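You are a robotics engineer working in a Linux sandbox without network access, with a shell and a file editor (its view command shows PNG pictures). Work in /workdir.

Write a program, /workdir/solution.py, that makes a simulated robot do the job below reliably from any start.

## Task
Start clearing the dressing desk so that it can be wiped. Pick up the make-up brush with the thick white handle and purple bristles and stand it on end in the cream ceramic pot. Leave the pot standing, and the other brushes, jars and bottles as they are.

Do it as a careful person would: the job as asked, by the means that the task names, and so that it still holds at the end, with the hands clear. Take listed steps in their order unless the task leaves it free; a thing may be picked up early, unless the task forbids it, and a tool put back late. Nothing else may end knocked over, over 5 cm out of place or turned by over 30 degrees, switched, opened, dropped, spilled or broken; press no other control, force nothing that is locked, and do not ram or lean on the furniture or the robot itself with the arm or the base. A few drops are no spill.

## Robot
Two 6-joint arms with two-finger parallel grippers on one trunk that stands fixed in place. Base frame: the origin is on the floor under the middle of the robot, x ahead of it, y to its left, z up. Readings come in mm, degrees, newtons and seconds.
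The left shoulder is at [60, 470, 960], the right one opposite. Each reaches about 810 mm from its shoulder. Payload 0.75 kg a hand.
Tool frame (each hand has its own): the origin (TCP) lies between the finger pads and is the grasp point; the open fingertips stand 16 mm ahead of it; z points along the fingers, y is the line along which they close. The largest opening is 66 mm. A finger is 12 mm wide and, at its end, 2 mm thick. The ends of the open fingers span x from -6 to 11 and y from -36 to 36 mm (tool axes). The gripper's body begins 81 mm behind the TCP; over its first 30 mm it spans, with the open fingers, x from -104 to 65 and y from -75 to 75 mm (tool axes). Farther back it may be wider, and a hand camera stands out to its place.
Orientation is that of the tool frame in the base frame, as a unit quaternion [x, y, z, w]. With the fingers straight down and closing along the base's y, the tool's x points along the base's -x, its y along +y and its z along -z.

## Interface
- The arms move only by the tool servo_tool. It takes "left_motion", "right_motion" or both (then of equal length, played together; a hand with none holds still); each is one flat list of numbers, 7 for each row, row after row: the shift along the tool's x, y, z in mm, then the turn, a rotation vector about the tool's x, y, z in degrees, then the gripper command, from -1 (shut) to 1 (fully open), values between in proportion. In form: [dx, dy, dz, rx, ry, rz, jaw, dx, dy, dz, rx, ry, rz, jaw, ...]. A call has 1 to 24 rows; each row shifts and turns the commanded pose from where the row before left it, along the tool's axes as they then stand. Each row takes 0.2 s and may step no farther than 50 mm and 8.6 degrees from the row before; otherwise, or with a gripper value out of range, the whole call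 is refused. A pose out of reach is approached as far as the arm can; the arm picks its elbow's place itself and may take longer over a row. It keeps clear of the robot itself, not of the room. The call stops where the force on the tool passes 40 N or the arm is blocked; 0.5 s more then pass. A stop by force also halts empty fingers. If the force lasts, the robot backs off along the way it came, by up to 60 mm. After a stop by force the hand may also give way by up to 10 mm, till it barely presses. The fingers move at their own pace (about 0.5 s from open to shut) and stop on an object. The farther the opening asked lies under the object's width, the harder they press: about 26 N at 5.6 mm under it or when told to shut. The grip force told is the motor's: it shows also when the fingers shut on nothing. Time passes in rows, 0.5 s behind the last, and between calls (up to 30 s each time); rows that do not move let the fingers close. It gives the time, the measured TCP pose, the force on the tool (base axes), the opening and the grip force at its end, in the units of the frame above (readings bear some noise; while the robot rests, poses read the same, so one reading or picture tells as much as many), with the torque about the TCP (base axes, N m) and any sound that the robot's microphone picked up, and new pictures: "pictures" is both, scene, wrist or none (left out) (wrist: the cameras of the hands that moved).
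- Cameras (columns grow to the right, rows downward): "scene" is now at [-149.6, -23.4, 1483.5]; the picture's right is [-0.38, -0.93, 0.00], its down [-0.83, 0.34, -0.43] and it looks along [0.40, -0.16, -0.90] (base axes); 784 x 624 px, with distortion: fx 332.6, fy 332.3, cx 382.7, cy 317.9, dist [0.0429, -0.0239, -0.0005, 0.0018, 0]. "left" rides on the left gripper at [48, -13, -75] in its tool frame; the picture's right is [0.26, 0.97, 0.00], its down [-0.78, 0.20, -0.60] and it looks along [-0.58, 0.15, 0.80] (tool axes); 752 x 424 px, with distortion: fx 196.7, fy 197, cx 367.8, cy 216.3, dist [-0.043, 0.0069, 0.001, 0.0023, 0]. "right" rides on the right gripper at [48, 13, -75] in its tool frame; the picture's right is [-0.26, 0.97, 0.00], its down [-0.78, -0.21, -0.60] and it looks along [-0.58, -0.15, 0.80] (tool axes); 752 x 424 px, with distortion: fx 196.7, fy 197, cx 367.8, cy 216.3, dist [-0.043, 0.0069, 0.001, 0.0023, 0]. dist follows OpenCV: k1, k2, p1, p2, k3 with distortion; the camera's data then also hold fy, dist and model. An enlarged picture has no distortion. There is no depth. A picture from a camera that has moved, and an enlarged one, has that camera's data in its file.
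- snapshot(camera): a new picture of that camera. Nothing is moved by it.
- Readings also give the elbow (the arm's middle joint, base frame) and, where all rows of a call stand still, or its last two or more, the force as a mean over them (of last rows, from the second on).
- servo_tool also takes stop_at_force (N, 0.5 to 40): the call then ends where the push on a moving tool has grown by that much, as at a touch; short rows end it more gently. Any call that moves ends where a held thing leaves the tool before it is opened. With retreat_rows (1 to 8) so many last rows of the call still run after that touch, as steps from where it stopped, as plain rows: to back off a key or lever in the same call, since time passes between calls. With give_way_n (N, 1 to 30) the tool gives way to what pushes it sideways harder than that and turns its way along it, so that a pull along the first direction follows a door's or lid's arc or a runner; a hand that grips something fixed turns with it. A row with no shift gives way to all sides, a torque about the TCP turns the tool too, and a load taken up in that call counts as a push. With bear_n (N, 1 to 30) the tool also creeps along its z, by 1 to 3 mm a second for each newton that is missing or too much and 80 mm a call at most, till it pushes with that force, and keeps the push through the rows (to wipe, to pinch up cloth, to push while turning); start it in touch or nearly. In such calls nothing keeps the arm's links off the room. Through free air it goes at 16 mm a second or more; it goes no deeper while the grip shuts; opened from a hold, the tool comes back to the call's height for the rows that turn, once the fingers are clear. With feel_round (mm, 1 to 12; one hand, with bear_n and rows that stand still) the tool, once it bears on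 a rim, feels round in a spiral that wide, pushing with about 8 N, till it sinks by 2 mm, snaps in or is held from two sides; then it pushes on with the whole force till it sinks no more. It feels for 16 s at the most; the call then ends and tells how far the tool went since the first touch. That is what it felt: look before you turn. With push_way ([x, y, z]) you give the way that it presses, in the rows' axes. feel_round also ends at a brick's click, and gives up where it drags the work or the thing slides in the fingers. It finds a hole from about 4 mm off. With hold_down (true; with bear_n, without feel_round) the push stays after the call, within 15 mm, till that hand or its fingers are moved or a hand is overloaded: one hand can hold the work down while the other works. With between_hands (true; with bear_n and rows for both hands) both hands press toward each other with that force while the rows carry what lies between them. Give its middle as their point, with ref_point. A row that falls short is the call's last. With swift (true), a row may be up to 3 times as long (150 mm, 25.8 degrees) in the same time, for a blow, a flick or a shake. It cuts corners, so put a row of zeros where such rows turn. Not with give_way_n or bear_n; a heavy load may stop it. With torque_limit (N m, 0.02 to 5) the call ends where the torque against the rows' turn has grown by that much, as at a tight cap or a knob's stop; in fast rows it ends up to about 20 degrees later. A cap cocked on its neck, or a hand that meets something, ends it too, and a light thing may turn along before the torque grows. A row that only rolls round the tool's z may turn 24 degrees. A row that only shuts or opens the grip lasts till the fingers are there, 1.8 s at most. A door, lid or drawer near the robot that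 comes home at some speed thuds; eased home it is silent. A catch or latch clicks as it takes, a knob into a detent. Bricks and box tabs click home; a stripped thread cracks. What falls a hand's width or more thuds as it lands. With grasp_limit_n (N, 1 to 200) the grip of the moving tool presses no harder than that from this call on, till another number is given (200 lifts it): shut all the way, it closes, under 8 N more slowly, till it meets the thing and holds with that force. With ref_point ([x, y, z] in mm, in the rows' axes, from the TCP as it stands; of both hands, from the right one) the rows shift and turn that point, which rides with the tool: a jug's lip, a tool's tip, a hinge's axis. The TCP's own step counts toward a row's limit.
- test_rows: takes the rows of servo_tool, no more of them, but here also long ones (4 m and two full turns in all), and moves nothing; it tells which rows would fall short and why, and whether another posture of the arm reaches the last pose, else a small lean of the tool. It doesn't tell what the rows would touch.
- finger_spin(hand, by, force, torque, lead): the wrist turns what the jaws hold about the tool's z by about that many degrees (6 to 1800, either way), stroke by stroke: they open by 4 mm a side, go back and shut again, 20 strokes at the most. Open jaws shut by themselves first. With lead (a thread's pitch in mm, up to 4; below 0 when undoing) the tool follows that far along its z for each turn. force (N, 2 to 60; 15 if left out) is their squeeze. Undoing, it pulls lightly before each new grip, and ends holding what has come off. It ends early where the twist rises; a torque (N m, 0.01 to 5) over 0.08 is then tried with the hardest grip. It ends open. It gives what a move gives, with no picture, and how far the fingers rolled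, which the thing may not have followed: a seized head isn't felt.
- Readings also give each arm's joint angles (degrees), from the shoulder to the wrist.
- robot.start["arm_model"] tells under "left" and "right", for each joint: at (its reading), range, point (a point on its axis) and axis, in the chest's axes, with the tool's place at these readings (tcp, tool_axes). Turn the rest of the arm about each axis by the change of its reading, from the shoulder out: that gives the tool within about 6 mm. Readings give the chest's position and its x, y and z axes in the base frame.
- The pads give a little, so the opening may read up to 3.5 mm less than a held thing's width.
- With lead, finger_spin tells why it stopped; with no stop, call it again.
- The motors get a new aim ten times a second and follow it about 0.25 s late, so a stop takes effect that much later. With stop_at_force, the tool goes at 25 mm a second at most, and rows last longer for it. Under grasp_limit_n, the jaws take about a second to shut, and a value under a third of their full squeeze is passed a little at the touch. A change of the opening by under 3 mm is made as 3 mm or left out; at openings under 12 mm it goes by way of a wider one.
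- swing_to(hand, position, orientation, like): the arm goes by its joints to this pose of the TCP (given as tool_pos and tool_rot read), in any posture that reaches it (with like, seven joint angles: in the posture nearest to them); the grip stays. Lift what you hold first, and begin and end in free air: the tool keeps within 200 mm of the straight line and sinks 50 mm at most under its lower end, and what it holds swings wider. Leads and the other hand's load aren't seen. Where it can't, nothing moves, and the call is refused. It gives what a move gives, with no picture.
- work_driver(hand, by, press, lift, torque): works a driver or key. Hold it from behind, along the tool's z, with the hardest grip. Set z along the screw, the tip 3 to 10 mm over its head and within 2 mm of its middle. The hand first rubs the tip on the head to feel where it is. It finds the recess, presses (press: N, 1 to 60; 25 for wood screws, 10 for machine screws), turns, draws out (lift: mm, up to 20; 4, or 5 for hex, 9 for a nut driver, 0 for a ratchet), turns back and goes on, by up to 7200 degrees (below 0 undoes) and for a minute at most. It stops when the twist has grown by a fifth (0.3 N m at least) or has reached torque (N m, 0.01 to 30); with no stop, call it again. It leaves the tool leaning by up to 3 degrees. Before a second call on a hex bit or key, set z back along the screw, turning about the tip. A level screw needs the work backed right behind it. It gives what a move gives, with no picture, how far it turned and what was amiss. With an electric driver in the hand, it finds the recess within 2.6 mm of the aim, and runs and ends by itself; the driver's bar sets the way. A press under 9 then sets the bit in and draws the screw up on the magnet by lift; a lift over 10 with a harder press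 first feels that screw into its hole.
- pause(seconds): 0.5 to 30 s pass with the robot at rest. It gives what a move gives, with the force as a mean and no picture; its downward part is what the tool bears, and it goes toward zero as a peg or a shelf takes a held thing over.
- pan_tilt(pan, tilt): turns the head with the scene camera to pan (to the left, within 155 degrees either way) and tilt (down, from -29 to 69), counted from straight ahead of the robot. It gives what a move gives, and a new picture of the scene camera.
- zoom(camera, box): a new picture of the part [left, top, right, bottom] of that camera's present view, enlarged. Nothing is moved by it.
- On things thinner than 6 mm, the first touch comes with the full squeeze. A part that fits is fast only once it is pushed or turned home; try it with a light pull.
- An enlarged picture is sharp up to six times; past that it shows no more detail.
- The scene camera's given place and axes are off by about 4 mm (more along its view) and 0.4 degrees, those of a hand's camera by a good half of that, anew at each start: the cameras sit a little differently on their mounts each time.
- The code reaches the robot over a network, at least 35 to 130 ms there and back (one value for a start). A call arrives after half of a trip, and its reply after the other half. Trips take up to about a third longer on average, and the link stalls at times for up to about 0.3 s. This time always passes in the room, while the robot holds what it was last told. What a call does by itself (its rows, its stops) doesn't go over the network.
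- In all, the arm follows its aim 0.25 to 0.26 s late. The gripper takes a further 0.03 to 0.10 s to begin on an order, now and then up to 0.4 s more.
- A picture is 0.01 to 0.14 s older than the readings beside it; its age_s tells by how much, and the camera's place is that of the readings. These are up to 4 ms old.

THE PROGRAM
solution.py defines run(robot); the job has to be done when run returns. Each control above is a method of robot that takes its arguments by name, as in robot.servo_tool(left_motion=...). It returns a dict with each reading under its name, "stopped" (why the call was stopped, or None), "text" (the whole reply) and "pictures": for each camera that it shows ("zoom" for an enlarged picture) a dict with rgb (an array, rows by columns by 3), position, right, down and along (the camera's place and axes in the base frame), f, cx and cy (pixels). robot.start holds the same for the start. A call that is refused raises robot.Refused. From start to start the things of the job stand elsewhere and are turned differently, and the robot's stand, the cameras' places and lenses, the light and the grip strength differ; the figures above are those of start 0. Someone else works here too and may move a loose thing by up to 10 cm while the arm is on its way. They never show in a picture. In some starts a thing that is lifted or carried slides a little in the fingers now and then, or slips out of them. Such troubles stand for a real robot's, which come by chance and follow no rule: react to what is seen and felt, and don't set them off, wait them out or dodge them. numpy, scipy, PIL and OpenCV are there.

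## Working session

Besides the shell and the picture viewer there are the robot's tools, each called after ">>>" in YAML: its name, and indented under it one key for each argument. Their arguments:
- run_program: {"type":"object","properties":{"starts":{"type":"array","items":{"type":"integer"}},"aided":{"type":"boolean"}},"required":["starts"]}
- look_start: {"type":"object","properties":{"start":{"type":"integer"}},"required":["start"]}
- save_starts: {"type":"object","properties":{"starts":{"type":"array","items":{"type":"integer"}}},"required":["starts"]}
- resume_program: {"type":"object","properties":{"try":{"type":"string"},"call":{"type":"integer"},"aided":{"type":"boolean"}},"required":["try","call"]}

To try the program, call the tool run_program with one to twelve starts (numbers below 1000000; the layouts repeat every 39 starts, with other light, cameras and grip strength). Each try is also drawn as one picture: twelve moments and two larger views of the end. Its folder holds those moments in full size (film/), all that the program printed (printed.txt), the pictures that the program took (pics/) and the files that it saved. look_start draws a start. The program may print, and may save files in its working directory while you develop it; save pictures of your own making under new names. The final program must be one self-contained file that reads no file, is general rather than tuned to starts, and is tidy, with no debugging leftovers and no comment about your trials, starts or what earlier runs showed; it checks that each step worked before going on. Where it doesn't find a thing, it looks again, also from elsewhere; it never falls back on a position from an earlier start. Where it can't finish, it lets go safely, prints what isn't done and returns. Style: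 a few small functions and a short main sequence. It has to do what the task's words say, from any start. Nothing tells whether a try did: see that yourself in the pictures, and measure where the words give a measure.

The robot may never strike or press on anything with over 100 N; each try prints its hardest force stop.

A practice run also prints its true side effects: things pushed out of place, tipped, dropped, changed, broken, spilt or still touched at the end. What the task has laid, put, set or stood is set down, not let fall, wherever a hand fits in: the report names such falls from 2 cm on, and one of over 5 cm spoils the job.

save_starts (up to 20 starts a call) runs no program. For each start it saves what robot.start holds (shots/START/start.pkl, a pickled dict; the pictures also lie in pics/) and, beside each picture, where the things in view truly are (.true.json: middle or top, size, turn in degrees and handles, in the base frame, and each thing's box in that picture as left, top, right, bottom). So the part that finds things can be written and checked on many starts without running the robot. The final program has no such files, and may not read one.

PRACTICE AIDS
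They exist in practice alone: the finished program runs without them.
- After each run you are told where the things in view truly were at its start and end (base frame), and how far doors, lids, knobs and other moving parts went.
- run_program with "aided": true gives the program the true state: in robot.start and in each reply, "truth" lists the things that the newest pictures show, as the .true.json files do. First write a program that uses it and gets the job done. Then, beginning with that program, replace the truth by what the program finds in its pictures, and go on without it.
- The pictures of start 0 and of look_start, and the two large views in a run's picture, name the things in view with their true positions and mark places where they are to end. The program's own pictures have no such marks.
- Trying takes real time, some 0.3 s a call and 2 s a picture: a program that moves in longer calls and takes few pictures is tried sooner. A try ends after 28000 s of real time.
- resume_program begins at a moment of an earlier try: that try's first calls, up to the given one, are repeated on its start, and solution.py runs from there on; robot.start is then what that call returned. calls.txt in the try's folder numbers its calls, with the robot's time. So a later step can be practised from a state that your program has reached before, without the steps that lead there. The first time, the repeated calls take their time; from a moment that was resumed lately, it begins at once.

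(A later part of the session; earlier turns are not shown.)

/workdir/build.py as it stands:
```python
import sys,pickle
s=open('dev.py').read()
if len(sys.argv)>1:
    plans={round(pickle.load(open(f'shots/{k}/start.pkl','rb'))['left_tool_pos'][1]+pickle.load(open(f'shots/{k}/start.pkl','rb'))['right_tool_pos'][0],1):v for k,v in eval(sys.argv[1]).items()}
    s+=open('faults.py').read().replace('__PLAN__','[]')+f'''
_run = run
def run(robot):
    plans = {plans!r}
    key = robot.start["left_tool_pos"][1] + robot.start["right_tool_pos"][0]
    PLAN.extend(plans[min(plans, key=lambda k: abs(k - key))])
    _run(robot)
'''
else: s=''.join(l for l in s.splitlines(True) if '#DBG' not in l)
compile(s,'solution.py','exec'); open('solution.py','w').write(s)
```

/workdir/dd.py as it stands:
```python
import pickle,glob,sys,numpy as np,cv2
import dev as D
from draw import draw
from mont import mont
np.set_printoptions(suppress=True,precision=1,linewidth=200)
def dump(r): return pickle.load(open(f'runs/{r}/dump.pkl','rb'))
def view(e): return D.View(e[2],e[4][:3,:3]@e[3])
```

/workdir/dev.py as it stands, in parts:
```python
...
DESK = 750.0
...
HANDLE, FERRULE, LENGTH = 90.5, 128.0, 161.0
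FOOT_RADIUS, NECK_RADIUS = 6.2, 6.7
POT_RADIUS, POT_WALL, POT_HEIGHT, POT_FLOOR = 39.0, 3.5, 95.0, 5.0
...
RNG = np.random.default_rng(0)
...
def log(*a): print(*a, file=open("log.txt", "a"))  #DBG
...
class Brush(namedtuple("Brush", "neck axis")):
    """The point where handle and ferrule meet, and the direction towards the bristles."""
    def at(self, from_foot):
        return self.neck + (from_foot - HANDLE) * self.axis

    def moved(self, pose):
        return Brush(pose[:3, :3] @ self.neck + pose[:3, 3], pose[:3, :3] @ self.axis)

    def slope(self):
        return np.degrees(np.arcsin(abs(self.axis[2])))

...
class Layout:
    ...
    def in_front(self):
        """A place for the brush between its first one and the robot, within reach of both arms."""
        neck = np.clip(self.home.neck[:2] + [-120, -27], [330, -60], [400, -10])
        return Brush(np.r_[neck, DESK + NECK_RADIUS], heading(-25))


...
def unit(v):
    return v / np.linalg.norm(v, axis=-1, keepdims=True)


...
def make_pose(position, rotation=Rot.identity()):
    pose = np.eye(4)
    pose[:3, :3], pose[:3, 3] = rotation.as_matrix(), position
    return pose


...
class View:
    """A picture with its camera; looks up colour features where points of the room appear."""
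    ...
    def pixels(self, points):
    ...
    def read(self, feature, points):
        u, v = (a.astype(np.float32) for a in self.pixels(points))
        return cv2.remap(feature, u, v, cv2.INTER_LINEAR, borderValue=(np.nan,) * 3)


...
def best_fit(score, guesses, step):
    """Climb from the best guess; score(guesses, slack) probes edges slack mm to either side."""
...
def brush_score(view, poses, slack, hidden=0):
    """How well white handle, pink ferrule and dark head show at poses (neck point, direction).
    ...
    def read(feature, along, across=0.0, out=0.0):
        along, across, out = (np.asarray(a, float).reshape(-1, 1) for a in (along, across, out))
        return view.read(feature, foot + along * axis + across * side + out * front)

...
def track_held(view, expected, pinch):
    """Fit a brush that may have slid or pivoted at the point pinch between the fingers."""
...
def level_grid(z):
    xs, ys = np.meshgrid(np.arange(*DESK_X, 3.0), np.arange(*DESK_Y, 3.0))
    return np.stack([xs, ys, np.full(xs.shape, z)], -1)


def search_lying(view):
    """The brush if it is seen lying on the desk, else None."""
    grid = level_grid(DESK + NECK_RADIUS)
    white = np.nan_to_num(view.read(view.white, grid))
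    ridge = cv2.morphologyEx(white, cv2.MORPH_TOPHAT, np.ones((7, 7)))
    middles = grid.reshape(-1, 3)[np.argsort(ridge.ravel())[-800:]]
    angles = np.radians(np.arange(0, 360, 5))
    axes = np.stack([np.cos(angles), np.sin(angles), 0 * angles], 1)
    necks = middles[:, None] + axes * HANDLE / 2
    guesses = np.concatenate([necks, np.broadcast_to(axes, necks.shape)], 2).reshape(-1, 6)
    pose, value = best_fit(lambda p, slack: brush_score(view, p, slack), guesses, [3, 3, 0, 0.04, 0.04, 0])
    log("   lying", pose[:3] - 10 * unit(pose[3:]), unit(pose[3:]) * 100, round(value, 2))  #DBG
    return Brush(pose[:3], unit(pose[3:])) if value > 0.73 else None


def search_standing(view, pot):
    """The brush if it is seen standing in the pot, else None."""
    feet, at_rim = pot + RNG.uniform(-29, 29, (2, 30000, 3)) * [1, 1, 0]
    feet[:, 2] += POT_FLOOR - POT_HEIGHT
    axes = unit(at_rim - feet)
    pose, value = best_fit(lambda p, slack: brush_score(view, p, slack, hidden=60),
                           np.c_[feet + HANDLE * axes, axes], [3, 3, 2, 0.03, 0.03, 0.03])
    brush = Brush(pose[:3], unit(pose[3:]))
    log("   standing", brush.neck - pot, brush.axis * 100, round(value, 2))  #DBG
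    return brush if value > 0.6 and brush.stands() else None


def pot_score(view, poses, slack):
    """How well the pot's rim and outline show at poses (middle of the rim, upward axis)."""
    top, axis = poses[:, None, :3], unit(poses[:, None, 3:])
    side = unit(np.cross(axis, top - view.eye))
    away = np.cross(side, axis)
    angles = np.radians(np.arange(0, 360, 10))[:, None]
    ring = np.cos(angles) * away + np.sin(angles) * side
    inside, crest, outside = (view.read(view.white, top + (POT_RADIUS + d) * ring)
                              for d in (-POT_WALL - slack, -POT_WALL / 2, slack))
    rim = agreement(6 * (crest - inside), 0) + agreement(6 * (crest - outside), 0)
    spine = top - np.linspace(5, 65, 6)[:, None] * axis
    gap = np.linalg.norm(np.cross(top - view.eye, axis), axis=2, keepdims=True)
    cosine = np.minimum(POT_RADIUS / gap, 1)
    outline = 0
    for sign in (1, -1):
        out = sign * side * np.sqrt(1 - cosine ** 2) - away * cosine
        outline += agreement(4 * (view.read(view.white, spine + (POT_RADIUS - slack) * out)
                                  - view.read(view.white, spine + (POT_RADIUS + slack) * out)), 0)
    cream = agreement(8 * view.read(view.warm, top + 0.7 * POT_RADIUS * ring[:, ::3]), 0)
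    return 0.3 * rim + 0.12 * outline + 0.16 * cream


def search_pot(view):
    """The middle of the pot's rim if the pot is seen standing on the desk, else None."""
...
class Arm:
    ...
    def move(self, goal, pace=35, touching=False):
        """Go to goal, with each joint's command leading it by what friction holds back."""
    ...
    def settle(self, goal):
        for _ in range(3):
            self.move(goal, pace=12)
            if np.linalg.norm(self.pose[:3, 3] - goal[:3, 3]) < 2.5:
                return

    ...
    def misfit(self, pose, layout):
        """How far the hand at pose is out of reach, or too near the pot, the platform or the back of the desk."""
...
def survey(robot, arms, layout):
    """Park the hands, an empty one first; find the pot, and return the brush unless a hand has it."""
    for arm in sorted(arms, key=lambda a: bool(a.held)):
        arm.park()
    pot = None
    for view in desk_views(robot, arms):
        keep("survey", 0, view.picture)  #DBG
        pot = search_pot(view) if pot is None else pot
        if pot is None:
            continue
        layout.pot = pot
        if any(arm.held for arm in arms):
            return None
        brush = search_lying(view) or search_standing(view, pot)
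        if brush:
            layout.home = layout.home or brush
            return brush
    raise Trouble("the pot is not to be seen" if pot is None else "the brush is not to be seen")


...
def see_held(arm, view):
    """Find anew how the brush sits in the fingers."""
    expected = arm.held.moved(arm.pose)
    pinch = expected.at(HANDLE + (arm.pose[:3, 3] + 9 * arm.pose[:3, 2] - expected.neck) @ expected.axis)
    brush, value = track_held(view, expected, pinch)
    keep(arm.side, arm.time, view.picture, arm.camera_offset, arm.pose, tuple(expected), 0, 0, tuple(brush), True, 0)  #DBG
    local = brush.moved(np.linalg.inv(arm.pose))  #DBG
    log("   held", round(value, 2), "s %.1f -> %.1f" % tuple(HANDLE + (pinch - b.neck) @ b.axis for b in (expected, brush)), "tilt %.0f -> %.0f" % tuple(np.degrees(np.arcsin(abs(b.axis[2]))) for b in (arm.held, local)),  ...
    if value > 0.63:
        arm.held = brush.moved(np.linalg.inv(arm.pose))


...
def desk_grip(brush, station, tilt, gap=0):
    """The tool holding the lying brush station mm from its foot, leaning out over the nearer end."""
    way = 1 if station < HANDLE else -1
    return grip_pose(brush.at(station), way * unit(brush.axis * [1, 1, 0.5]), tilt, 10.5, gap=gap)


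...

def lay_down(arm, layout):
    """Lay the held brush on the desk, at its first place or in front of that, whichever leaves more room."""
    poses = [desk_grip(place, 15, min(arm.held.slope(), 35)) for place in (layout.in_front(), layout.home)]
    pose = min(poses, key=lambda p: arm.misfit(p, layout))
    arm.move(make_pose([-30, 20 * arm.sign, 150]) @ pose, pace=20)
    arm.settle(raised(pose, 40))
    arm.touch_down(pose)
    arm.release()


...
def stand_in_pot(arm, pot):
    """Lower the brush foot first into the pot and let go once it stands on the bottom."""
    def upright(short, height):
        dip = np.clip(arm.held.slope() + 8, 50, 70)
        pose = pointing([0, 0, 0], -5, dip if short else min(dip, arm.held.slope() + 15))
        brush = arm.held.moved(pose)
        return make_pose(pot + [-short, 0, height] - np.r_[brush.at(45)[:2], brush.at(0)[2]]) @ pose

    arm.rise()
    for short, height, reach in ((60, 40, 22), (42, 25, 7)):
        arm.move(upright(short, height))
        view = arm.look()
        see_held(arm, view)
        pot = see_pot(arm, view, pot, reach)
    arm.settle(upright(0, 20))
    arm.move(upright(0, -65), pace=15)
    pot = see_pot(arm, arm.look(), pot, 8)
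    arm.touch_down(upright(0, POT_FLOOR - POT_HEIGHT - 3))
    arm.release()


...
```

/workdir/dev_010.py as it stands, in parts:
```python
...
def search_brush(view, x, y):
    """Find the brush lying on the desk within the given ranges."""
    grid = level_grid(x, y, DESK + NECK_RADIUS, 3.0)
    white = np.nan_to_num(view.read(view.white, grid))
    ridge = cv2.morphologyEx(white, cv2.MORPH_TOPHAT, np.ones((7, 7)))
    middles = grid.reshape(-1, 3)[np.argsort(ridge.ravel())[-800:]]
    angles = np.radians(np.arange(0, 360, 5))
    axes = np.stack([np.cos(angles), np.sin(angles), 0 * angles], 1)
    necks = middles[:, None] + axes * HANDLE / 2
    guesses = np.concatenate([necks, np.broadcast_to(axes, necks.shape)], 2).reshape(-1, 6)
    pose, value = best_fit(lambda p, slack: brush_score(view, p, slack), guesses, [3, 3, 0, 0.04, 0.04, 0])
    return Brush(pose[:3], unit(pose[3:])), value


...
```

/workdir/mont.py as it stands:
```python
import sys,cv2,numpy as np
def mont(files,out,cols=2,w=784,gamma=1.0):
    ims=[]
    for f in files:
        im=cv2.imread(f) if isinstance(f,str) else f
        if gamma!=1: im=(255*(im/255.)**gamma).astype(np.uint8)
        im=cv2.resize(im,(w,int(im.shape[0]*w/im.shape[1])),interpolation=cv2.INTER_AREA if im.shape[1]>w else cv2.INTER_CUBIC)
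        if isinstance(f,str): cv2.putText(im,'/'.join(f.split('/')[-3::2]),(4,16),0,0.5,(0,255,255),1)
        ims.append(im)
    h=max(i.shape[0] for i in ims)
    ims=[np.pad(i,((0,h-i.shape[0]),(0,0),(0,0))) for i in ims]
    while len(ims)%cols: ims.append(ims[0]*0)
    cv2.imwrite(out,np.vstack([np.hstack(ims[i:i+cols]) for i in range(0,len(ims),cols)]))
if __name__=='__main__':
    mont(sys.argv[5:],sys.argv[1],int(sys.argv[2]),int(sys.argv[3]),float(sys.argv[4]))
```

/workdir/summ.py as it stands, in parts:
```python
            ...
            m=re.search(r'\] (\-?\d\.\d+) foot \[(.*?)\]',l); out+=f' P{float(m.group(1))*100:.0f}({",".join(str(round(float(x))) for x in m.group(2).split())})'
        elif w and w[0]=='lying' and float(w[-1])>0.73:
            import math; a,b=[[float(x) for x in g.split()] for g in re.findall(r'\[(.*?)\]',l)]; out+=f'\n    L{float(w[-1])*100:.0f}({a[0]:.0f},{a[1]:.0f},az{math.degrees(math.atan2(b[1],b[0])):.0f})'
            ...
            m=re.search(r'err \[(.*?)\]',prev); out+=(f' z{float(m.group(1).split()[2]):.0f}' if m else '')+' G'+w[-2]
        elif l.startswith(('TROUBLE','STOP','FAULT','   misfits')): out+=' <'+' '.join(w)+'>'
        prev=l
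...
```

View /workdir/pics/m1.png

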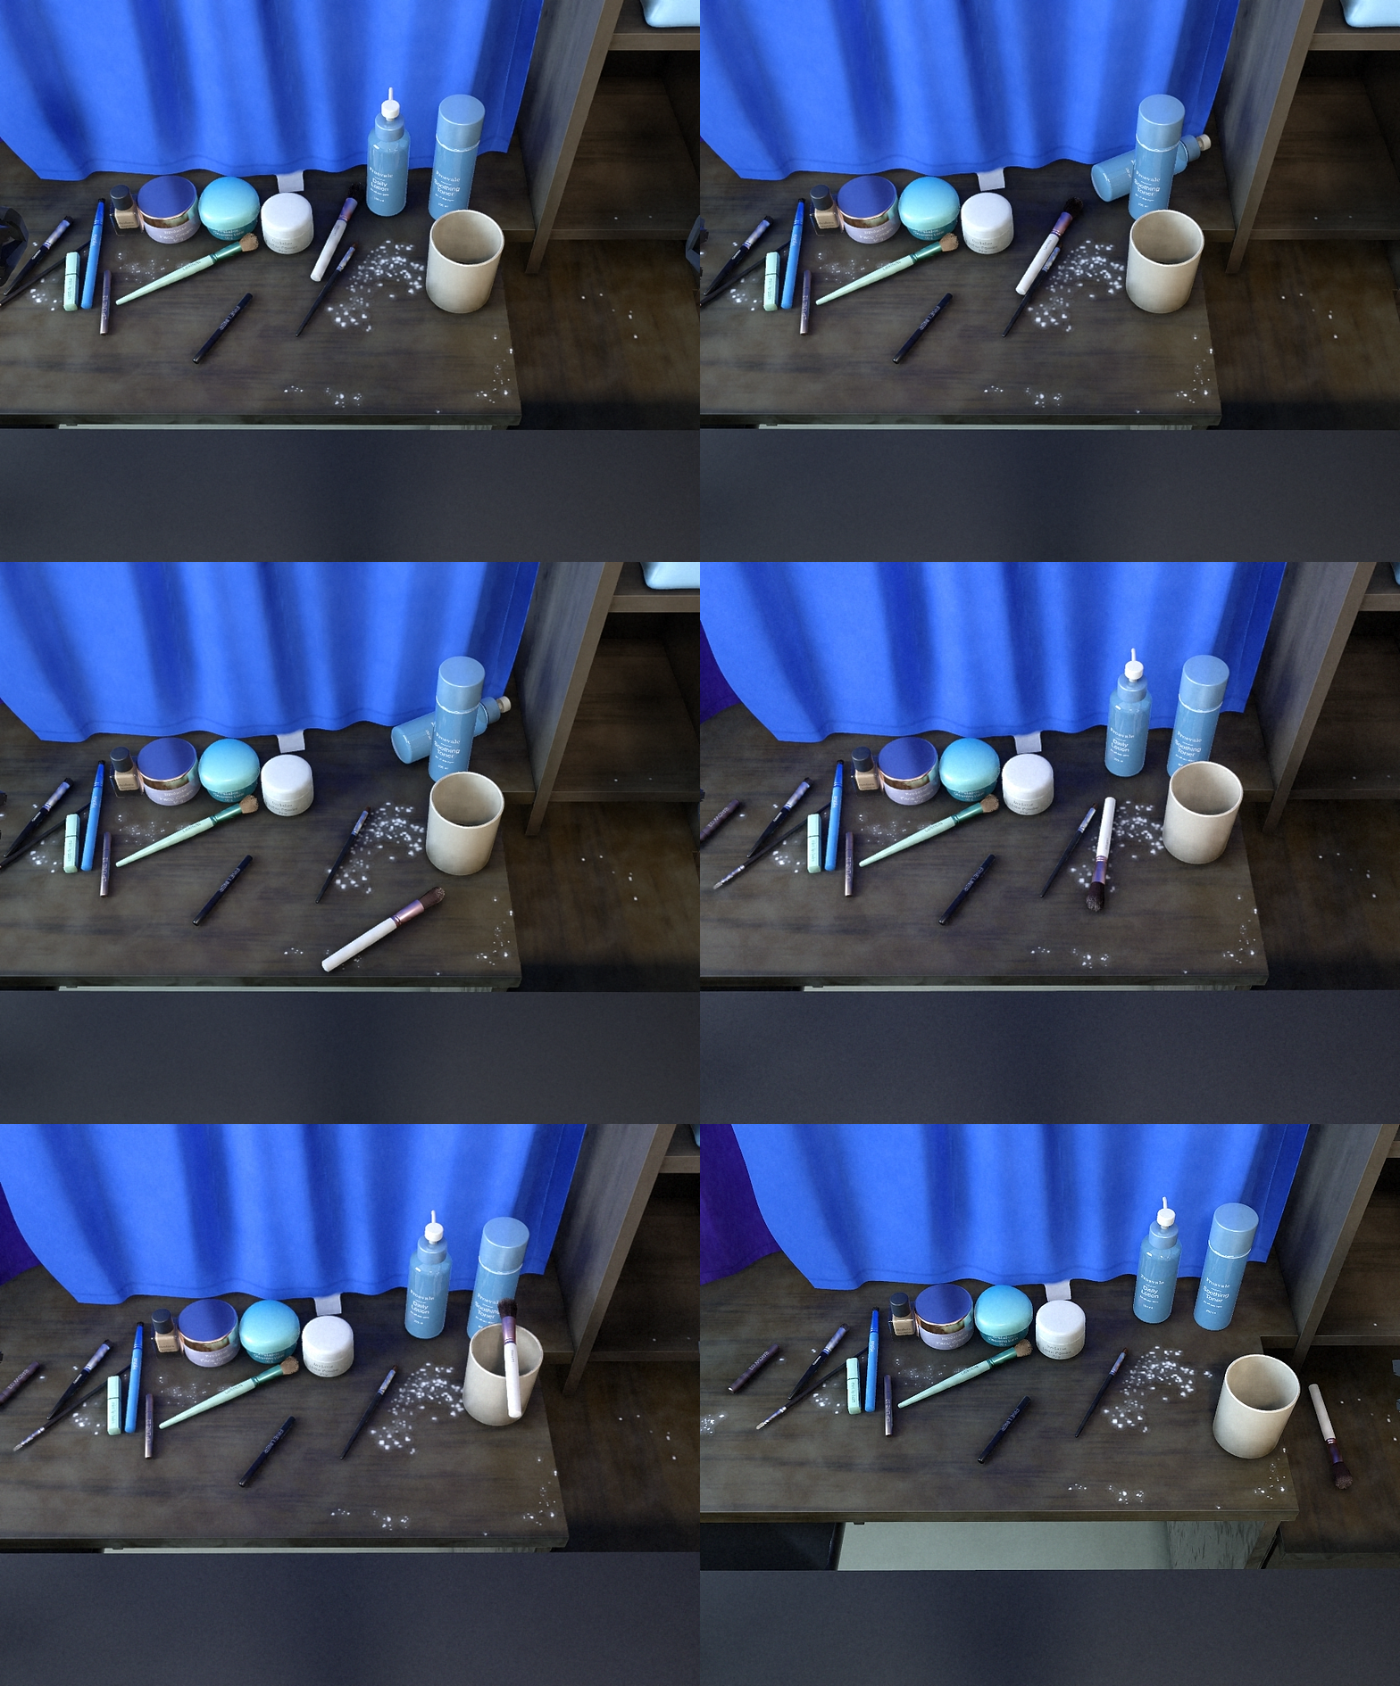

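```bash
cd /workdir && cat > t15.py <<'EOF'
from dd import *
import dev
D.log=lambda *a:None
cases=[]
for r in sorted(glob.glob('runs/01[3-6]*')):
    r=r[5:]; E=dump(r); g=None
    for i,e in enumerate(E):
        if e[0]=='grip': g=e; first=True
        elif e[0] in('left','right') and e[9] and first:
            first=False
            if g[4][2,3]<800:
                tilt=np.degrees(np.arcsin(abs(g[4][2,0]))); cases.append((r,e,view(e),tilt,D.Brush(*g[5]).slope()))
            else: cases.append((r,e,view(e),None,D.Brush(*g[5]).slope()))
ag=dev.agreement
for r,e,v,tilt,est in sorted(cases,key=lambda c:c[3] or 99):
    ex=D.Brush(*e[5]); pinch=ex.at(D.HANDLE+(e[4][:3,3]+9*e[4][:3,2]-ex.neck)@ex.axis); out=f'{r[4:]} {e[0]} tool {tilt and round(tilt)} est {est:.0f} '
    for u in (0.5,0.7,0.8,0.9):
        dev.agreement=lambda ev,unseen=u: ag(ev,unseen)
        h,hv=D.track_held(v,ex,pinch); out+=f'| {h.moved(np.linalg.inv(e[4])).slope():.0f} s{D.HANDLE+(pinch-h.neck)@h.axis:.0f} {hv:.2f} '
    print(out)
EOF
python3 t15.py
```

```text
start31 left tool 6 est 9 | 16 s22 0.71 | 16 s22 0.81 | 15 s22 0.86 | 15 s22 0.91 
start4242 left tool 7 est 9 | 18 s22 0.69 | 17 s22 0.79 | 1 s28 0.82 | 17 s22 0.90 
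start0 left tool 8 est 8 | 19 s20 0.70 | 19 s20 0.80 | 19 s20 0.85 | 1 s27 0.88 
start36 left tool 9 est 7 | 6 s28 0.68 | 22 s20 0.78 | 21 s20 0.84 | 2 s26 0.89 
start27 right tool 16 est 25 | 33 s109 0.79 | 33 s109 0.81 | 17 s107 0.84 | 16 s107 0.85 
start18 right tool 17 est 22 | 39 s116 0.75 | 35 s116 0.77 | 30 s115 0.79 | 8 s117 0.86 
start4242 left tool 22 est 18 | 28 s22 0.73 | 28 s22 0.82 | 28 s22 0.87 | 27 s22 0.91 
start36 left tool 30 est 36 | 39 s29 0.72 | 39 s29 0.79 | 39 s29 0.82 | 39 s29 0.85 
start4242 left tool 31 est 36 | 35 s26 0.74 | 35 s26 0.82 | 35 s26 0.85 | 35 s26 0.89 
start36 left tool 31 est 36 | 37 s28 0.72 | 37 s28 0.79 | 38 s28 0.82 | 37 s28 0.85 
start17 right tool 34 est 36 | 39 s109 0.78 | 40 s109 0.80 | 40 s109 0.81 | 24 s110 0.81 
start26 left tool 34 est 33 | 35 s24 0.73 | 35 s24 0.80 | 35 s24 0.84 | 35 s24 0.87 
start27 left tool 35 est 32 | 36 s25 0.76 | 36 s25 0.82 | 36 s25 0.86 | 36 s25 0.89 
start17 left tool 35 est 32 | 33 s26 0.70 | 33 s26 0.76 | 33 s26 0.80 | 33 s26 0.83 
start0 left tool 36 est 32 | 35 s31 0.74 | 35 s31 0.81 | 35 s31 0.83 | 35 s31 0.87 
start4242 right tool None est 41 | 48 s106 0.88 | 38 s108 0.86 | 36 s108 0.86 | 35 s108 0.88 
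start0 right tool None est 44 | 43 s109 0.83 | 43 s109 0.83 | 42 s109 0.82 | 31 s110 0.84 
start4242 right tool None est 40 | 45 s107 0.88 | 38 s108 0.85 | 34 s108 0.86 | 30 s108 0.87 
start31 right tool None est 44 | 48 s108 0.86 | 48 s108 0.87 | 48 s108 0.87 | 48 s108 0.87 
start26 right tool None est 44 | 37 s114 0.83 | 37 s114 0.84 | 35 s114 0.85 | 32 s114 0.87 
start36 right tool None est 42 | 38 s110 0.78 | 38 s110 0.79 | 33 s110 0.80 | 31 s110 0.82 
```

```bash
cd /workdir && python3 - <<'EOF'
s=open('dev.py').read()
def rep(a,b,n=1):
    global s
    assert s.count(a)==n,(s.count(a),a)
    s=s.replace(a,b)
def between(a,b,new):
    global s
    i=s.index(a); j=s.index(b,i) if b else len(s)
    s=s[:i]+new+s[j:]
rep('''def search_lying(view):
    """The brush if it is seen lying on the desk, else None."""
    grid = level_grid(DESK + NECK_RADIUS)''','''def search_lying(view, height):
    """The brush if it is seen lying level at that height, else None."""
    grid = level_grid(height + NECK_RADIUS)''')
between("def search_standing(","def pot_score(",'''def search_standing(view, pot):
    """The brush if it is seen standing in the pot, else None."""
    room = POT_RADIUS - POT_WALL - FOOT_RADIUS

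    def poses(states):
        """From where the brush meets the pot's bottom and the plane of its rim."""
        feet = pot + np.c_[states[:, :2], np.full(len(states), POT_FLOOR - POT_HEIGHT)]
        axes = unit(pot + np.c_[states[:, 2:], np.zeros(len(states))] - feet)
        return np.c_[feet + HANDLE * axes, axes]

    def score(states, slack):
        beyond = np.maximum(np.linalg.norm(states.reshape(-1, 2, 2), axis=2) - room, 0)
        return brush_score(view, poses(states), slack, hidden=60) - 0.002 * (beyond ** 2).sum(1)

    state, value = best_fit(score, RNG.uniform(-room, room, (30000, 4)), [3, 3, 3, 3])
    log("   standing", state, round(value, 2))  #DBG
    return Brush(*poses(state[None]).reshape(2, 3)) if value > 0.62 else None


''')
rep("search_lying(view) or search_standing(view, pot)","search_lying(view, DESK) or search_standing(view, pot) or search_lying(view, pot[2])")
open('dev.py','w').write(s)
EOF
cat > t11.py <<'EOF'
from dd import *
import dev,time
L=[]
D.log=lambda *a:L.append(a)
for r in sorted(glob.glob('runs/01[1-6]*')):
    r=r[5:]; out=r[9:]; S=[e for e in dump(r) if e[0]=='survey']
    for i,e in enumerate(S):
        if r=='016_start17' and i in (5,6,7): continue
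        v=D.View(e[2])
        if e[2]['rgb'].shape[0]>500: p=D.search_pot(v)
        D.search_lying(v,750); lv=L[-1][-1]; D.search_standing(v,p); s=L[-1]; D.search_lying(v,845); rv=L[-1][-1]
        out+=f' | {"w" if e[2]["rgb"].shape[0]<500 else ""}l{lv*100:.0f} s{s[-1]*100:.0f} r{rv*100:.0f}'
    print(out)
EOF
time python3 t11.py
```

```text
109 | l91 s53 r76 | l64 s73 r58
10831 | l89 s47 r80 | l55 s72 r60
11972 | l90 s49 r80 | l54 s77 r59
13004 | l84 s48 r78 | l59 s76 r59
14159 | l89 s50 r78 | l59 s75 r62
2001 | l87 s48 r77 | l57 s78 r57 | wl54 s67 r57
3117 | l88 s43 r79 | l63 s72 r61
4242 | l93 s50 r73 | l59 s69 r57
5309 | l84 s48 r71 | l56 s67 r59
6480 | l89 s50 r78 | l62 s74 r60
7515 | l87 s42 r77 | l60 s74 r59
8623 | l84 s48 r79 | l57 s72 r58
9790 | l91 s49 r74 | l57 s74 r60
4242 | l92 s51 r75 | l59 s72 r62
0 | l86 s44 r79 | l85 s41 r77 | l89 s43 r77 | l61 s73 r59
4242 | l92 s52 r71 | l91 s51 r73 | l92 s51 r74 | l60 s73 r61
31 | l91 s52 r76 | l91 s50 r75 | l65 s50 r59 | l64 s73 r58
17 | l90 s47 r73 | l88 s48 r70 | l65 s48 r58 | wl51 s49 r55 | wl51 s55 r53 | l67 s47 r57 | wl51 s40 r56
18 | l89 s46 r78 | l93 s46 r74 | l58 s75 r60
26 | l88 s44 r78 | l87 s43 r70 | l88 s44 r79 | l57 s75 r59
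27 | l89 s43 r78 | l89 s42 r69 | l68 s84 r85
36 | l88 s42 r77 | l92 s43 r75 | l87 s43 r71 | l63 s69 r61
real	1m52.425s
user	1m52.931s
sys	0m0.428s
```

```bash
cd /workdir && python3 - <<'EOF'
s=open('dev.py').read()
def rep(a,b,n=1):
    global s
    assert s.count(a)==n,(s.count(a),a)
    s=s.replace(a,b)
def between(a,b,new):
    global s
    i=s.index(a); j=s.index(b,i) if b else len(s)
    s=s[:i]+new+s[j:]
rep('"""The brush if it is seen lying level at that height, else None."""','"""The best fit of a brush lying level at that height, and its score."""')
rep("    return Brush(pose[:3], unit(pose[3:])) if value > 0.73 else None\n","    return Brush(pose[:3], unit(pose[3:])), value\n")
rep('"""The brush if it is seen standing in the pot, else None."""','"""The best fit of a brush standing in the pot, and its score."""')
rep('''    return Brush(*poses(state[None]).reshape(2, 3)) if value > 0.62 else None
''','''    return Brush(*poses(state[None]).reshape(2, 3)), value


def search_brush(view, pot):
    """The brush as it lies on the desk, lies across the pot or stands in it; None if it is not seen."""
    on_desk, desk_value = search_lying(view, DESK)
    on_rim, rim_value = search_lying(view, pot[2])
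    if rim_value > max(desk_value, 0.72) and np.linalg.norm(on_rim.at(LENGTH / 2) - pot) < POT_RADIUS + 10:
        return on_rim
    if desk_value > 0.73:
        return on_desk
    standing, value = search_standing(view, pot)
    return standing if value > 0.61 else None
''')
rep("search_lying(view, DESK) or search_standing(view, pot) or search_lying(view, pot[2])","search_brush(view, pot)")
rep('''    """Find anew how the brush sits in the fingers."""
''','''    """Find anew how the brush sits in the fingers, unless it is held so flat that most of it is out of view."""
    if arm.held.slope() < 28:
        return
''')
between("def lay_down(","    arm.move(make_pose([-30, 20",'''def lay_down(arm, layout):
    """Lay the held brush on the desk, short of its first place and so clear of what stands around that."""
    places = layout.in_front(), layout.home.moved(make_pose(-60 * layout.home.axis))
    poses = [desk_grip(place, 28, min(arm.held.slope(), 25)) for place in places]
    pose = min(poses, key=lambda p: arm.misfit(p, layout))
''')
rep('''        return make_pose(pot + [-short, 0, height] - np.r_[brush.at(45)[:2], brush.at(0)[2]]) @ pose
''','''        centred = brush.at(max(-height / 2, 0))
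        return make_pose(pot + [-short, 0, height] - np.r_[centred[:2], brush.at(0)[2]]) @ pose
''')
rep("for short, height, reach in ((60, 40, 22), (42, 25, 7)):","for short, height, reach in ((68, 40, 22), (50, 25, 7)):")
rep('''    arm.settle(upright(0, 20))
''','''    arm.settle(upright(0, 20))
    T = {t["name"]: t for t in arm.robot.snapshot(camera="right").get("truth", [])}  #DBG
    if "blush brush" in T and "brush pot" in T: log("TRUTH", np.subtract(T["blush brush"]["centre"], T["brush pot"]["centre"]), T["blush brush"]["tilt"], T["blush brush"]["yaw"], "believed", arm.held.moved(arm.pose).at(80.5) - pot + [0, 0, 47], arm.held.moved(arm.pose).axis * 57.3)  #DBG
''')
open('dev.py','w').write(s)
EOF
sed -i "s/('TROUBLE','STOP','FAULT','   misfits')/('TROUBLE','STOP','FAULT','TRUTH','   misfits')/" summ.py
P='{27:[("reverse",-90,-35,170)],36:[("refuse",),("refuse",)],26:[("move",-120,-40,30,20,1)],33:[("refuse",),("refuse",),("lift",)]}'; python3 build.py "$P"
```

```text
(no output)
```

>>> run_program:
  starts: [27]
  aided: true

```text
start 27: the program ran to its end; ended at 158 s after 120 calls; force stops 0; side effects: none; picture: runs/017_start27/film.png
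truly, at the start (base frame, mm): blush brush middle [481.0, -29.0, 757.0], turned 160.0 degrees; brush pot middle [411.0, -166.0, 798.0], turned -126.0 degrees; face powder jar lid middle [476.0, 34.0, 791.0], turned -100.0 degrees; tissue pack middle [556.0, -412.0, 1144.0], turned -89.0 degrees; eyeliner pen middle [341.0, 99.0, 754.0], turned -34.0 degrees; toner cap middle [518.0, -167.0, 903.0], turned -90.0 degrees; lotion pump middle [533.0, -89.0, 907.0], slid to -0.0 (shut 0.0, open 9.0); eyeliner pen cap middle [307.0, 119.0, 754.0], turned -30.0 degrees; cleansing balm jar lid middle [498.0, 106.0, 790.0], turned -90.0 degrees; powder brush middle [418.0, 150.0, 757.0], turned 120.0 degrees; face powder jar middle [476.0, 34.0, 769.0], turned -100.0 degrees; face cream jar lid middle [496.0, 180.0, 793.0], turned -70.0 degrees; lip brush middle [395.0, -17.0, 753.0], turned 153.0 degrees; cleansing balm jar middle [498.0, 106.0, 767.0], turned -90.0 degrees; foundation cap middle [492.0, 233.0, 804.0], turned -84.0 degrees; face cream jar middle [496.0, 180.0, 770.0], turned -70.0 degrees
truly, at the end (base frame, mm): blush brush middle [402.0, 4.0, 757.0], turned -19.0 degrees; brush pot middle [410.0, -166.0, 798.0], turned -127.0 degrees; lip liner middle [371.0, 240.0, 754.0], turned -173.0 degrees; lip balm middle [399.0, 285.0, 757.0], turned -174.0 degrees; toner cap middle [518.0, -167.0, 903.0], turned -90.0 degrees; eyeliner brush middle [404.0, 333.0, 753.0], turned -37.0 degrees; lip liner cap middle [404.0, 245.0, 754.0], turned -172.0 degrees; lip balm cap middle [423.0, 289.0, 757.0], turned -169.0 degrees; tissue pack middle [556.0, -412.0, 1144.0], turned -89.0 degrees; eyeliner pen cap middle [307.0, 119.0, 754.0], turned -30.0 degrees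; eyebrow brush middle [449.0, 269.0, 756.0], turned -85.0 degrees; foundation cap middle [492.0, 233.0, 804.0], turned -84.0 degrees; eyebrow pencil cap middle [405.0, 427.0, 755.0], turned 54.0 degrees; eyeshadow brush middle [442.0, 335.0, 755.0], turned 157.0 degrees; eyebrow pencil middle [432.0, 412.0, 755.0], turned 58.0 degrees; eyeliner pen middle [341.0, 99.0, 754.0], turned -34.0 degrees
truly, parts that move: lotion pump slides from 0 (shut) to 9 (open) mm: -0 at the start, -0 to -0 on the way, -0 at the end
Setback: the pot is not where it was
Setback: the pot is not where it was
Setback: the pot is not where it was
Setback: the pot is not where it was
Setback: the pot is not where it was
Setback: the pot is not where it was
Setback: the pot is not where it was
Not done: the brush was not seen standing in the pot.
```

```bash
cd /workdir && python3 summ.py 017; python3 - <<'EOF'
from dd import *
ims=[]
for r,ks in (('017_start27',(0,)),('016_start27',(0,1,2)),('013_start4242',(0,2))):
    S=[e for e in dump(r) if e[0]=='pot']
    for k in ks:
        e=S[k]; v=view(e); im=e[2]['rgb'].copy()
        a=np.radians(np.arange(0,360,20)); u,w=v.pixels(e[5]+39*np.c_[np.cos(a),np.sin(a),0*a])
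        for x,y in zip(u,w): cv2.circle(im,(int(x),int(y)),1,(255,0,0),-1)
        ims.append(im[::-1,::-1][:,126:626])
cv2.imwrite('pics/m1.png',np.vstack([np.hstack(ims[i:i+3]) for i in (0,3)])[:,:,::-1])
EOF
```

```text
tart27  p74
    L88(483,-33,az-20)
    L78(401,-28,az-19) <misfits [ 0. 175. 0. 0. 119.]> b87/14 b82/3 b75/1 z3 G11.9 H74(s27>28,t32>33) b83/16 b85/3 b87/1 b87/2 G13.9 <FAULT ('reverse', -90, -35, 170)> p74
    L90(387,-57,az173) l70 <misfits [285. 18. 221. 160. 0.]> b88/8 b83/3 b81/3 z3 G13.3 P35(-60,10,49) <TROUBLE the pot is not where it was> p74 P41(-64,7,44) P38(-51,0,21) <TROUBLE the pot is not where it was> p74 P40(-63,10,44) P37(-50,2,25) <TROUBLE the pot is not where it was> p75 P34(-61,8,47) <TROUBLE the pot is not where it was> p74 P37(-59,7,42) <TROUBLE the pot is not where it was> p74 P36(-57,8,44) <TROUBLE the pot is not where it was> p74 P40(-62,7,43) <TROUBLE the pot is not where it was>
```

View /workdir/pics/m1.png

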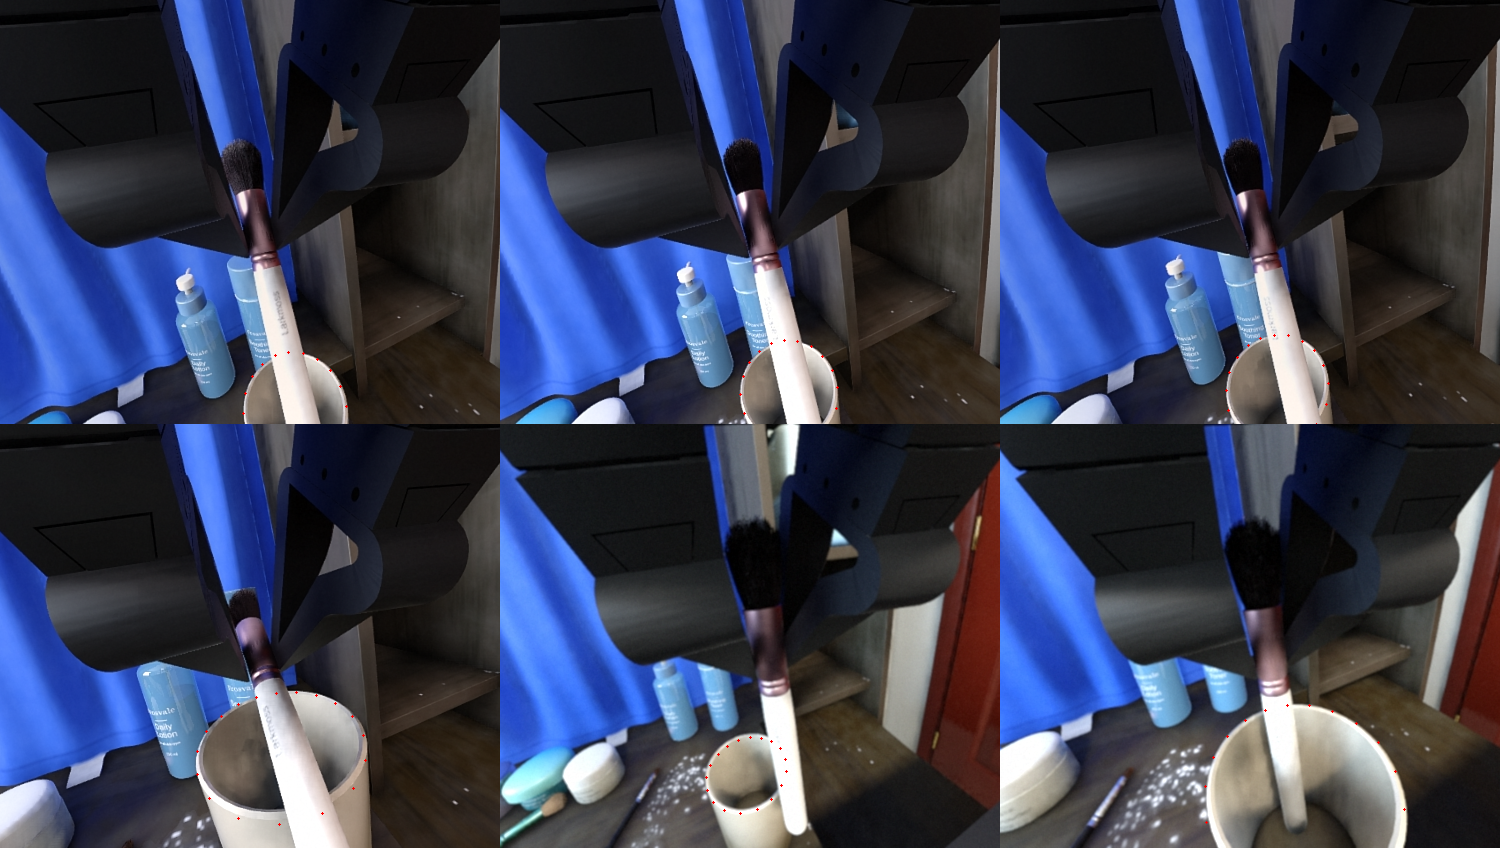

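```bash
cd /workdir && python3 - <<'EOF'
s=open('dev.py').read()
def rep(a,b,n=1):
    global s
    assert s.count(a)==n,(s.count(a),a)
    s=s.replace(a,b)
rep('''    def upright(short, height):
''','''    def upright(station, height, short=0):
        """The tool with that point of the brush on the pot's axis, or short of it, and the foot at height over the rim."""
''')
rep('''        centred = brush.at(max(-height / 2, 0))
        return make_pose(pot + [-short, 0, height] - np.r_[centred[:2], brush.at(0)[2]]) @ pose
''','''        return make_pose(pot + [-short, 0, height] - np.r_[brush.at(station)[:2], brush.at(0)[2]]) @ pose
''')
rep("for short, height, reach in ((68, 40, 22), (50, 25, 7)):\n        arm.move(upright(short, height))","for height, short, reach in ((40, 58, 22), (25, 38, 7)):\n        arm.move(upright(108, height, short))")
rep("upright(0, -65)","upright(32, -65)")
rep("upright(0, POT_FLOOR - POT_HEIGHT - 3)","upright(45, POT_FLOOR - POT_HEIGHT - 3)")
open('dev.py','w').write(s)
s=open('summ.py').read()
s=s.replace("w[0]=='lying' and float(w[-1])>0.73","w[0]=='lying' and float(w[-1])>0.73 and ' 756.7' in l")
open('summ.py','w').write(s)
EOF
P='{27:[("reverse",-90,-35,170)],36:[("refuse",),("refuse",)],26:[("move",-120,-40,30,20,1)],33:[("refuse",),("refuse",),("lift",)]}'; python3 build.py "$P"
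```

```text
(no output)
```

>>> run_program:
  starts: [27,36,26,33]
  aided: true

```text
start 27: the program ran to its end; ended at 117 s after 90 calls; force stops 0; side effects: none; picture: runs/018_start27/film.png
truly, at the start (base frame, mm): blush brush middle [481.0, -29.0, 757.0], turned 160.0 degrees; brush pot middle [411.0, -166.0, 798.0], turned -126.0 degrees; face powder jar lid middle [476.0, 34.0, 791.0], turned -100.0 degrees; tissue pack middle [556.0, -412.0, 1144.0], turned -89.0 degrees; eyeliner pen middle [341.0, 99.0, 754.0], turned -34.0 degrees; toner cap middle [518.0, -167.0, 903.0], turned -90.0 degrees; lotion pump middle [533.0, -89.0, 907.0], slid to -0.0 (shut 0.0, open 9.0); eyeliner pen cap middle [307.0, 119.0, 754.0], turned -30.0 degrees; cleansing balm jar lid middle [498.0, 106.0, 790.0], turned -90.0 degrees; powder brush middle [418.0, 150.0, 757.0], turned 120.0 degrees; face powder jar middle [476.0, 34.0, 769.0], turned -100.0 degrees; face cream jar lid middle [496.0, 180.0, 793.0], turned -70.0 degrees; lip brush middle [395.0, -17.0, 753.0], turned 153.0 degrees; cleansing balm jar middle [498.0, 106.0, 767.0], turned -90.0 degrees; foundation cap middle [492.0, 233.0, 804.0], turned -84.0 degrees; face cream jar middle [496.0, 180.0, 770.0], turned -70.0 degrees
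truly, at the end (base frame, mm): blush brush middle [424.0, -159.0, 825.0], turned 128.0 degrees; brush pot middle [410.0, -165.0, 798.0], turned -126.0 degrees; lip liner middle [371.0, 240.0, 754.0], turned -173.0 degrees; lip balm middle [399.0, 285.0, 757.0], turned -174.0 degrees; eyeliner brush middle [404.0, 333.0, 753.0], turned -37.0 degrees; toner cap middle [518.0, -167.0, 903.0], turned -90.0 degrees; lip liner cap middle [404.0, 245.0, 754.0], turned -172.0 degrees; lip balm cap middle [423.0, 289.0, 757.0], turned -169.0 degrees; eyeliner pen cap middle [307.0, 119.0, 754.0], turned -30.0 degrees; tissue pack middle [556.0, -412.0, 1144.0], turned -89.0 degrees; eyebrow brush middle [449.0, 269.0, 756.0], turned -85.0 degrees; foundation cap middle [492.0, 233.0, 804.0], turned -84.0 degrees; eyebrow pencil cap middle [405.0, 427.0, 755.0], turned 54.0 degrees; eyeshadow brush middle [442.0, 335.0, 755.0], turned 157.0 degrees; eyebrow pencil middle [432.0, 412.0, 755.0], turned 58.0 degrees; eyeliner pen middle [341.0, 99.0, 754.0], turned -34.0 degrees
truly, parts that move: lotion pump slides from 0 (shut) to 9 (open) mm: -0 at the start, -0 to -0 on the way, -0 at the end
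The brush stands in the pot.

start 36: the program ran to its end; ended at 180 s after 131 calls; force stops 0; side effects: none; picture: runs/018_start36/film.png
truly, at the start (base frame, mm): blush brush middle [481.0, 21.0, 757.0], turned 160.0 degrees; brush pot middle [397.0, -120.0, 798.0], turned -89.0 degrees; toner cap middle [518.0, -117.0, 903.0], turned -90.0 degrees; eyeliner pen cap middle [307.0, 169.0, 754.0], turned -30.0 degrees; eyeliner pen middle [341.0, 149.0, 754.0], turned -34.0 degrees; tissue pack middle [556.0, -362.0, 1144.0], turned -89.0 degrees; lotion pump middle [533.0, -39.0, 907.0], slid to -0.0 (shut 0.0, open 9.0); face powder jar lid middle [476.0, 84.0, 791.0], turned -100.0 degrees; lip brush middle [395.0, 33.0, 753.0], turned 153.0 degrees; powder brush middle [418.0, 200.0, 757.0], turned 120.0 degrees; face powder jar middle [476.0, 84.0, 769.0], turned -100.0 degrees; cleansing balm jar lid middle [498.0, 156.0, 790.0], turned -90.0 degrees; toner bottle middle [518.0, -117.0, 827.0], turned -90.0 degrees; face cream jar lid middle [496.0, 230.0, 793.0], turned -70.0 degrees; lip liner middle [371.0, 290.0, 754.0], turned -173.0 degrees; cleansing balm jar middle [498.0, 156.0, 767.0], turned -90.0 degrees
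truly, at the end (base frame, mm): blush brush middle [383.0, -115.0, 825.0], turned -172.0 degrees; brush pot middle [397.0, -120.0, 798.0], turned -89.0 degrees; lip liner middle [371.0, 290.0, 754.0], turned -173.0 degrees; eyeliner pen cap middle [307.0, 169.0, 754.0], turned -30.0 degrees; lip balm middle [399.0, 335.0, 757.0], turned -174.0 degrees; lip liner cap middle [404.0, 295.0, 754.0], turned -172.0 degrees; tissue pack middle [556.0, -362.0, 1144.0], turned -89.0 degrees; eyeliner pen middle [341.0, 149.0, 754.0], turned -34.0 degrees; foundation cap middle [492.0, 283.0, 804.0], turned -84.0 degrees; lip balm cap middle [423.0, 339.0, 757.0], turned -169.0 degrees; eyeliner brush middle [404.0, 383.0, 753.0], turned -37.0 degrees; eyebrow brush middle [449.0, 319.0, 756.0], turned -85.0 degrees; toner cap middle [518.0, -117.0, 903.0], turned -90.0 degrees; face cream jar lid middle [496.0, 230.0, 793.0], turned -70.0 degrees; powder brush middle [418.0, 200.0, 757.0], turned 120.0 degrees; foundation bottle middle [492.0, 283.0, 777.0], turned -84.0 degrees
truly, parts that move: lotion pump slides from 0 (shut) to 9 (open) mm: -0 at the start, -0 to -0 on the way, -0 at the end
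Setback: staged
Setback: staged
Setback: the brush is not to be seen
Setback: the brush is not to be seen
The brush stands in the pot.

start 26: the program ran to its end; ended at 160 s after 116 calls; force stops 0; side effects: none; picture: runs/018_start26/film.png
truly, at the start (base frame, mm): blush brush middle [531.0, -78.0, 757.0], turned 160.0 degrees; brush pot middle [468.0, -201.0, 798.0], turned -142.0 degrees; toner cap middle [568.0, -217.0, 903.0], turned -90.0 degrees; lotion pump middle [583.0, -138.0, 907.0], slid to -0.0 (shut 0.0, open 9.0); eyeliner pen cap middle [357.0, 69.0, 754.0], turned -30.0 degrees; eyeliner pen middle [391.0, 49.0, 754.0], turned -34.0 degrees; toner bottle middle [568.0, -217.0, 827.0], turned -90.0 degrees; tissue pack middle [606.0, -462.0, 1144.0], turned -89.0 degrees; lip liner middle [421.0, 190.0, 754.0], turned -173.0 degrees; powder brush middle [468.0, 100.0, 757.0], turned 120.0 degrees; lotion pump bottle middle [581.0, -138.0, 822.0], turned -90.0 degrees; face powder jar lid middle [526.0, -16.0, 791.0], turned -100.0 degrees; lip liner cap middle [454.0, 195.0, 754.0], turned -172.0 degrees; face cream jar lid middle [546.0, 130.0, 793.0], turned -70.0 degrees; cleansing balm jar lid middle [548.0, 57.0, 790.0], turned -90.0 degrees; lip brush middle [445.0, -67.0, 753.0], turned 153.0 degrees
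truly, at the end (base frame, mm): blush brush middle [482.0, -197.0, 825.0], turned 97.0 degrees; brush pot middle [468.0, -201.0, 798.0], turned -142.0 degrees; lip liner middle [421.0, 190.0, 754.0], turned -173.0 degrees; eyeliner brush middle [454.0, 283.0, 753.0], turned -37.0 degrees; lip balm middle [449.0, 235.0, 757.0], turned -174.0 degrees; toner cap middle [568.0, -217.0, 903.0], turned -90.0 degrees; eyebrow pencil cap middle [455.0, 377.0, 755.0], turned 54.0 degrees; lip balm cap middle [473.0, 240.0, 757.0], turned -169.0 degrees; lip liner cap middle [454.0, 195.0, 754.0], turned -172.0 degrees; pencil drawer middle [350.0, 391.0, 691.0], slid to 68.0 (shut 0.0, open 190.0); eyebrow pencil middle [482.0, 362.0, 755.0], turned 58.0 degrees; eyebrow brush middle [499.0, 219.0, 756.0], turned -85.0 degrees; eyeliner pen cap middle [357.0, 69.0, 754.0], turned -30.0 degrees; eyeshadow brush middle [492.0, 285.0, 755.0], turned 157.0 degrees; lotion pump middle [583.0, -138.0, 907.0], slid to -0.0 (shut 0.0, open 9.0); foundation cap middle [542.0, 183.0, 804.0], turned -84.0 degrees
truly, parts that move: lotion pump slides from 0 (shut) to 9 (open) mm: -0 at the start, -0 to -0 on the way, -0 at the end; pencil drawer slides from 0 (shut) to 190 (open) mm: 68 at the start, 68 to 68 on the way, 68 at the end
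Setback: the brush is not where it was
The brush stands in the pot.

start 33: the program ran to its end; ended at 255 s after 207 calls; force stops 0; side effects: none; picture: runs/018_start33/film.png
truly, at the start (base frame, mm): blush brush middle [431.0, -28.0, 757.0], turned 160.0 degrees; brush pot middle [274.0, -145.0, 798.0], turned -19.0 degrees; lotion pump middle [483.0, -88.0, 907.0], slid to -0.0 (shut 0.0, open 9.0); face powder jar lid middle [426.0, 34.0, 791.0], turned -100.0 degrees; cleansing balm jar lid middle [448.0, 107.0, 790.0], turned -90.0 degrees; face cream jar lid middle [446.0, 180.0, 793.0], turned -70.0 degrees; face powder jar middle [426.0, 34.0, 769.0], turned -100.0 degrees; powder brush middle [368.0, 150.0, 757.0], turned 120.0 degrees; eyeliner pen middle [291.0, 99.0, 754.0], turned -34.0 degrees; cleansing balm jar middle [448.0, 107.0, 767.0], turned -90.0 degrees; foundation cap middle [442.0, 233.0, 804.0], turned -84.0 degrees; lip brush middle [345.0, -17.0, 753.0], turned 153.0 degrees; eyeliner pen cap middle [257.0, 119.0, 754.0], turned -30.0 degrees; toner cap middle [468.0, -167.0, 903.0], turned -90.0 degrees; face cream jar middle [446.0, 180.0, 770.0], turned -70.0 degrees; tissue pack middle [506.0, -412.0, 1144.0], turned -89.0 degrees
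truly, at the end (base frame, mm): blush brush middle [355.0, -5.0, 757.0], turned 144.0 degrees; brush pot middle [274.0, -145.0, 798.0], turned -19.0 degrees; toner cap middle [468.0, -167.0, 903.0], turned -90.0 degrees; tissue pack middle [506.0, -412.0, 1144.0], turned -89.0 degrees; lip liner middle [321.0, 240.0, 754.0], turned -173.0 degrees; lip balm middle [349.0, 285.0, 757.0], turned -174.0 degrees; eyeliner brush middle [354.0, 333.0, 753.0], turned -37.0 degrees; lip liner cap middle [354.0, 245.0, 754.0], turned -172.0 degrees; lip balm cap middle [373.0, 290.0, 757.0], turned -169.0 degrees; foundation cap middle [442.0, 233.0, 804.0], turned -84.0 degrees; eyebrow brush middle [399.0, 269.0, 756.0], turned -85.0 degrees; eyeliner pen cap middle [257.0, 119.0, 754.0], turned -30.0 degrees; eyeshadow brush middle [392.0, 335.0, 755.0], turned 157.0 degrees; eyebrow pencil cap middle [355.0, 427.0, 755.0], turned 54.0 degrees; face cream jar lid middle [446.0, 180.0, 793.0], turned -70.0 degrees; foundation bottle middle [442.0, 233.0, 777.0], turned -84.0 degrees
truly, parts that move: lotion pump slides from 0 (shut) to 9 (open) mm: -0 at the start, -0 to -0 on the way, -0 at the end
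Setback: staged
Setback: staged
Setback: the fingers missed the brush
Setback: the fingers missed the brush
Setback: the fingers missed the brush
Setback: the fingers missed the brush
Setback: the fingers missed the brush
Setback: the fingers missed the brush
Setback: the fingers missed the brush
Not done: the brush was not seen standing in the pot.
```

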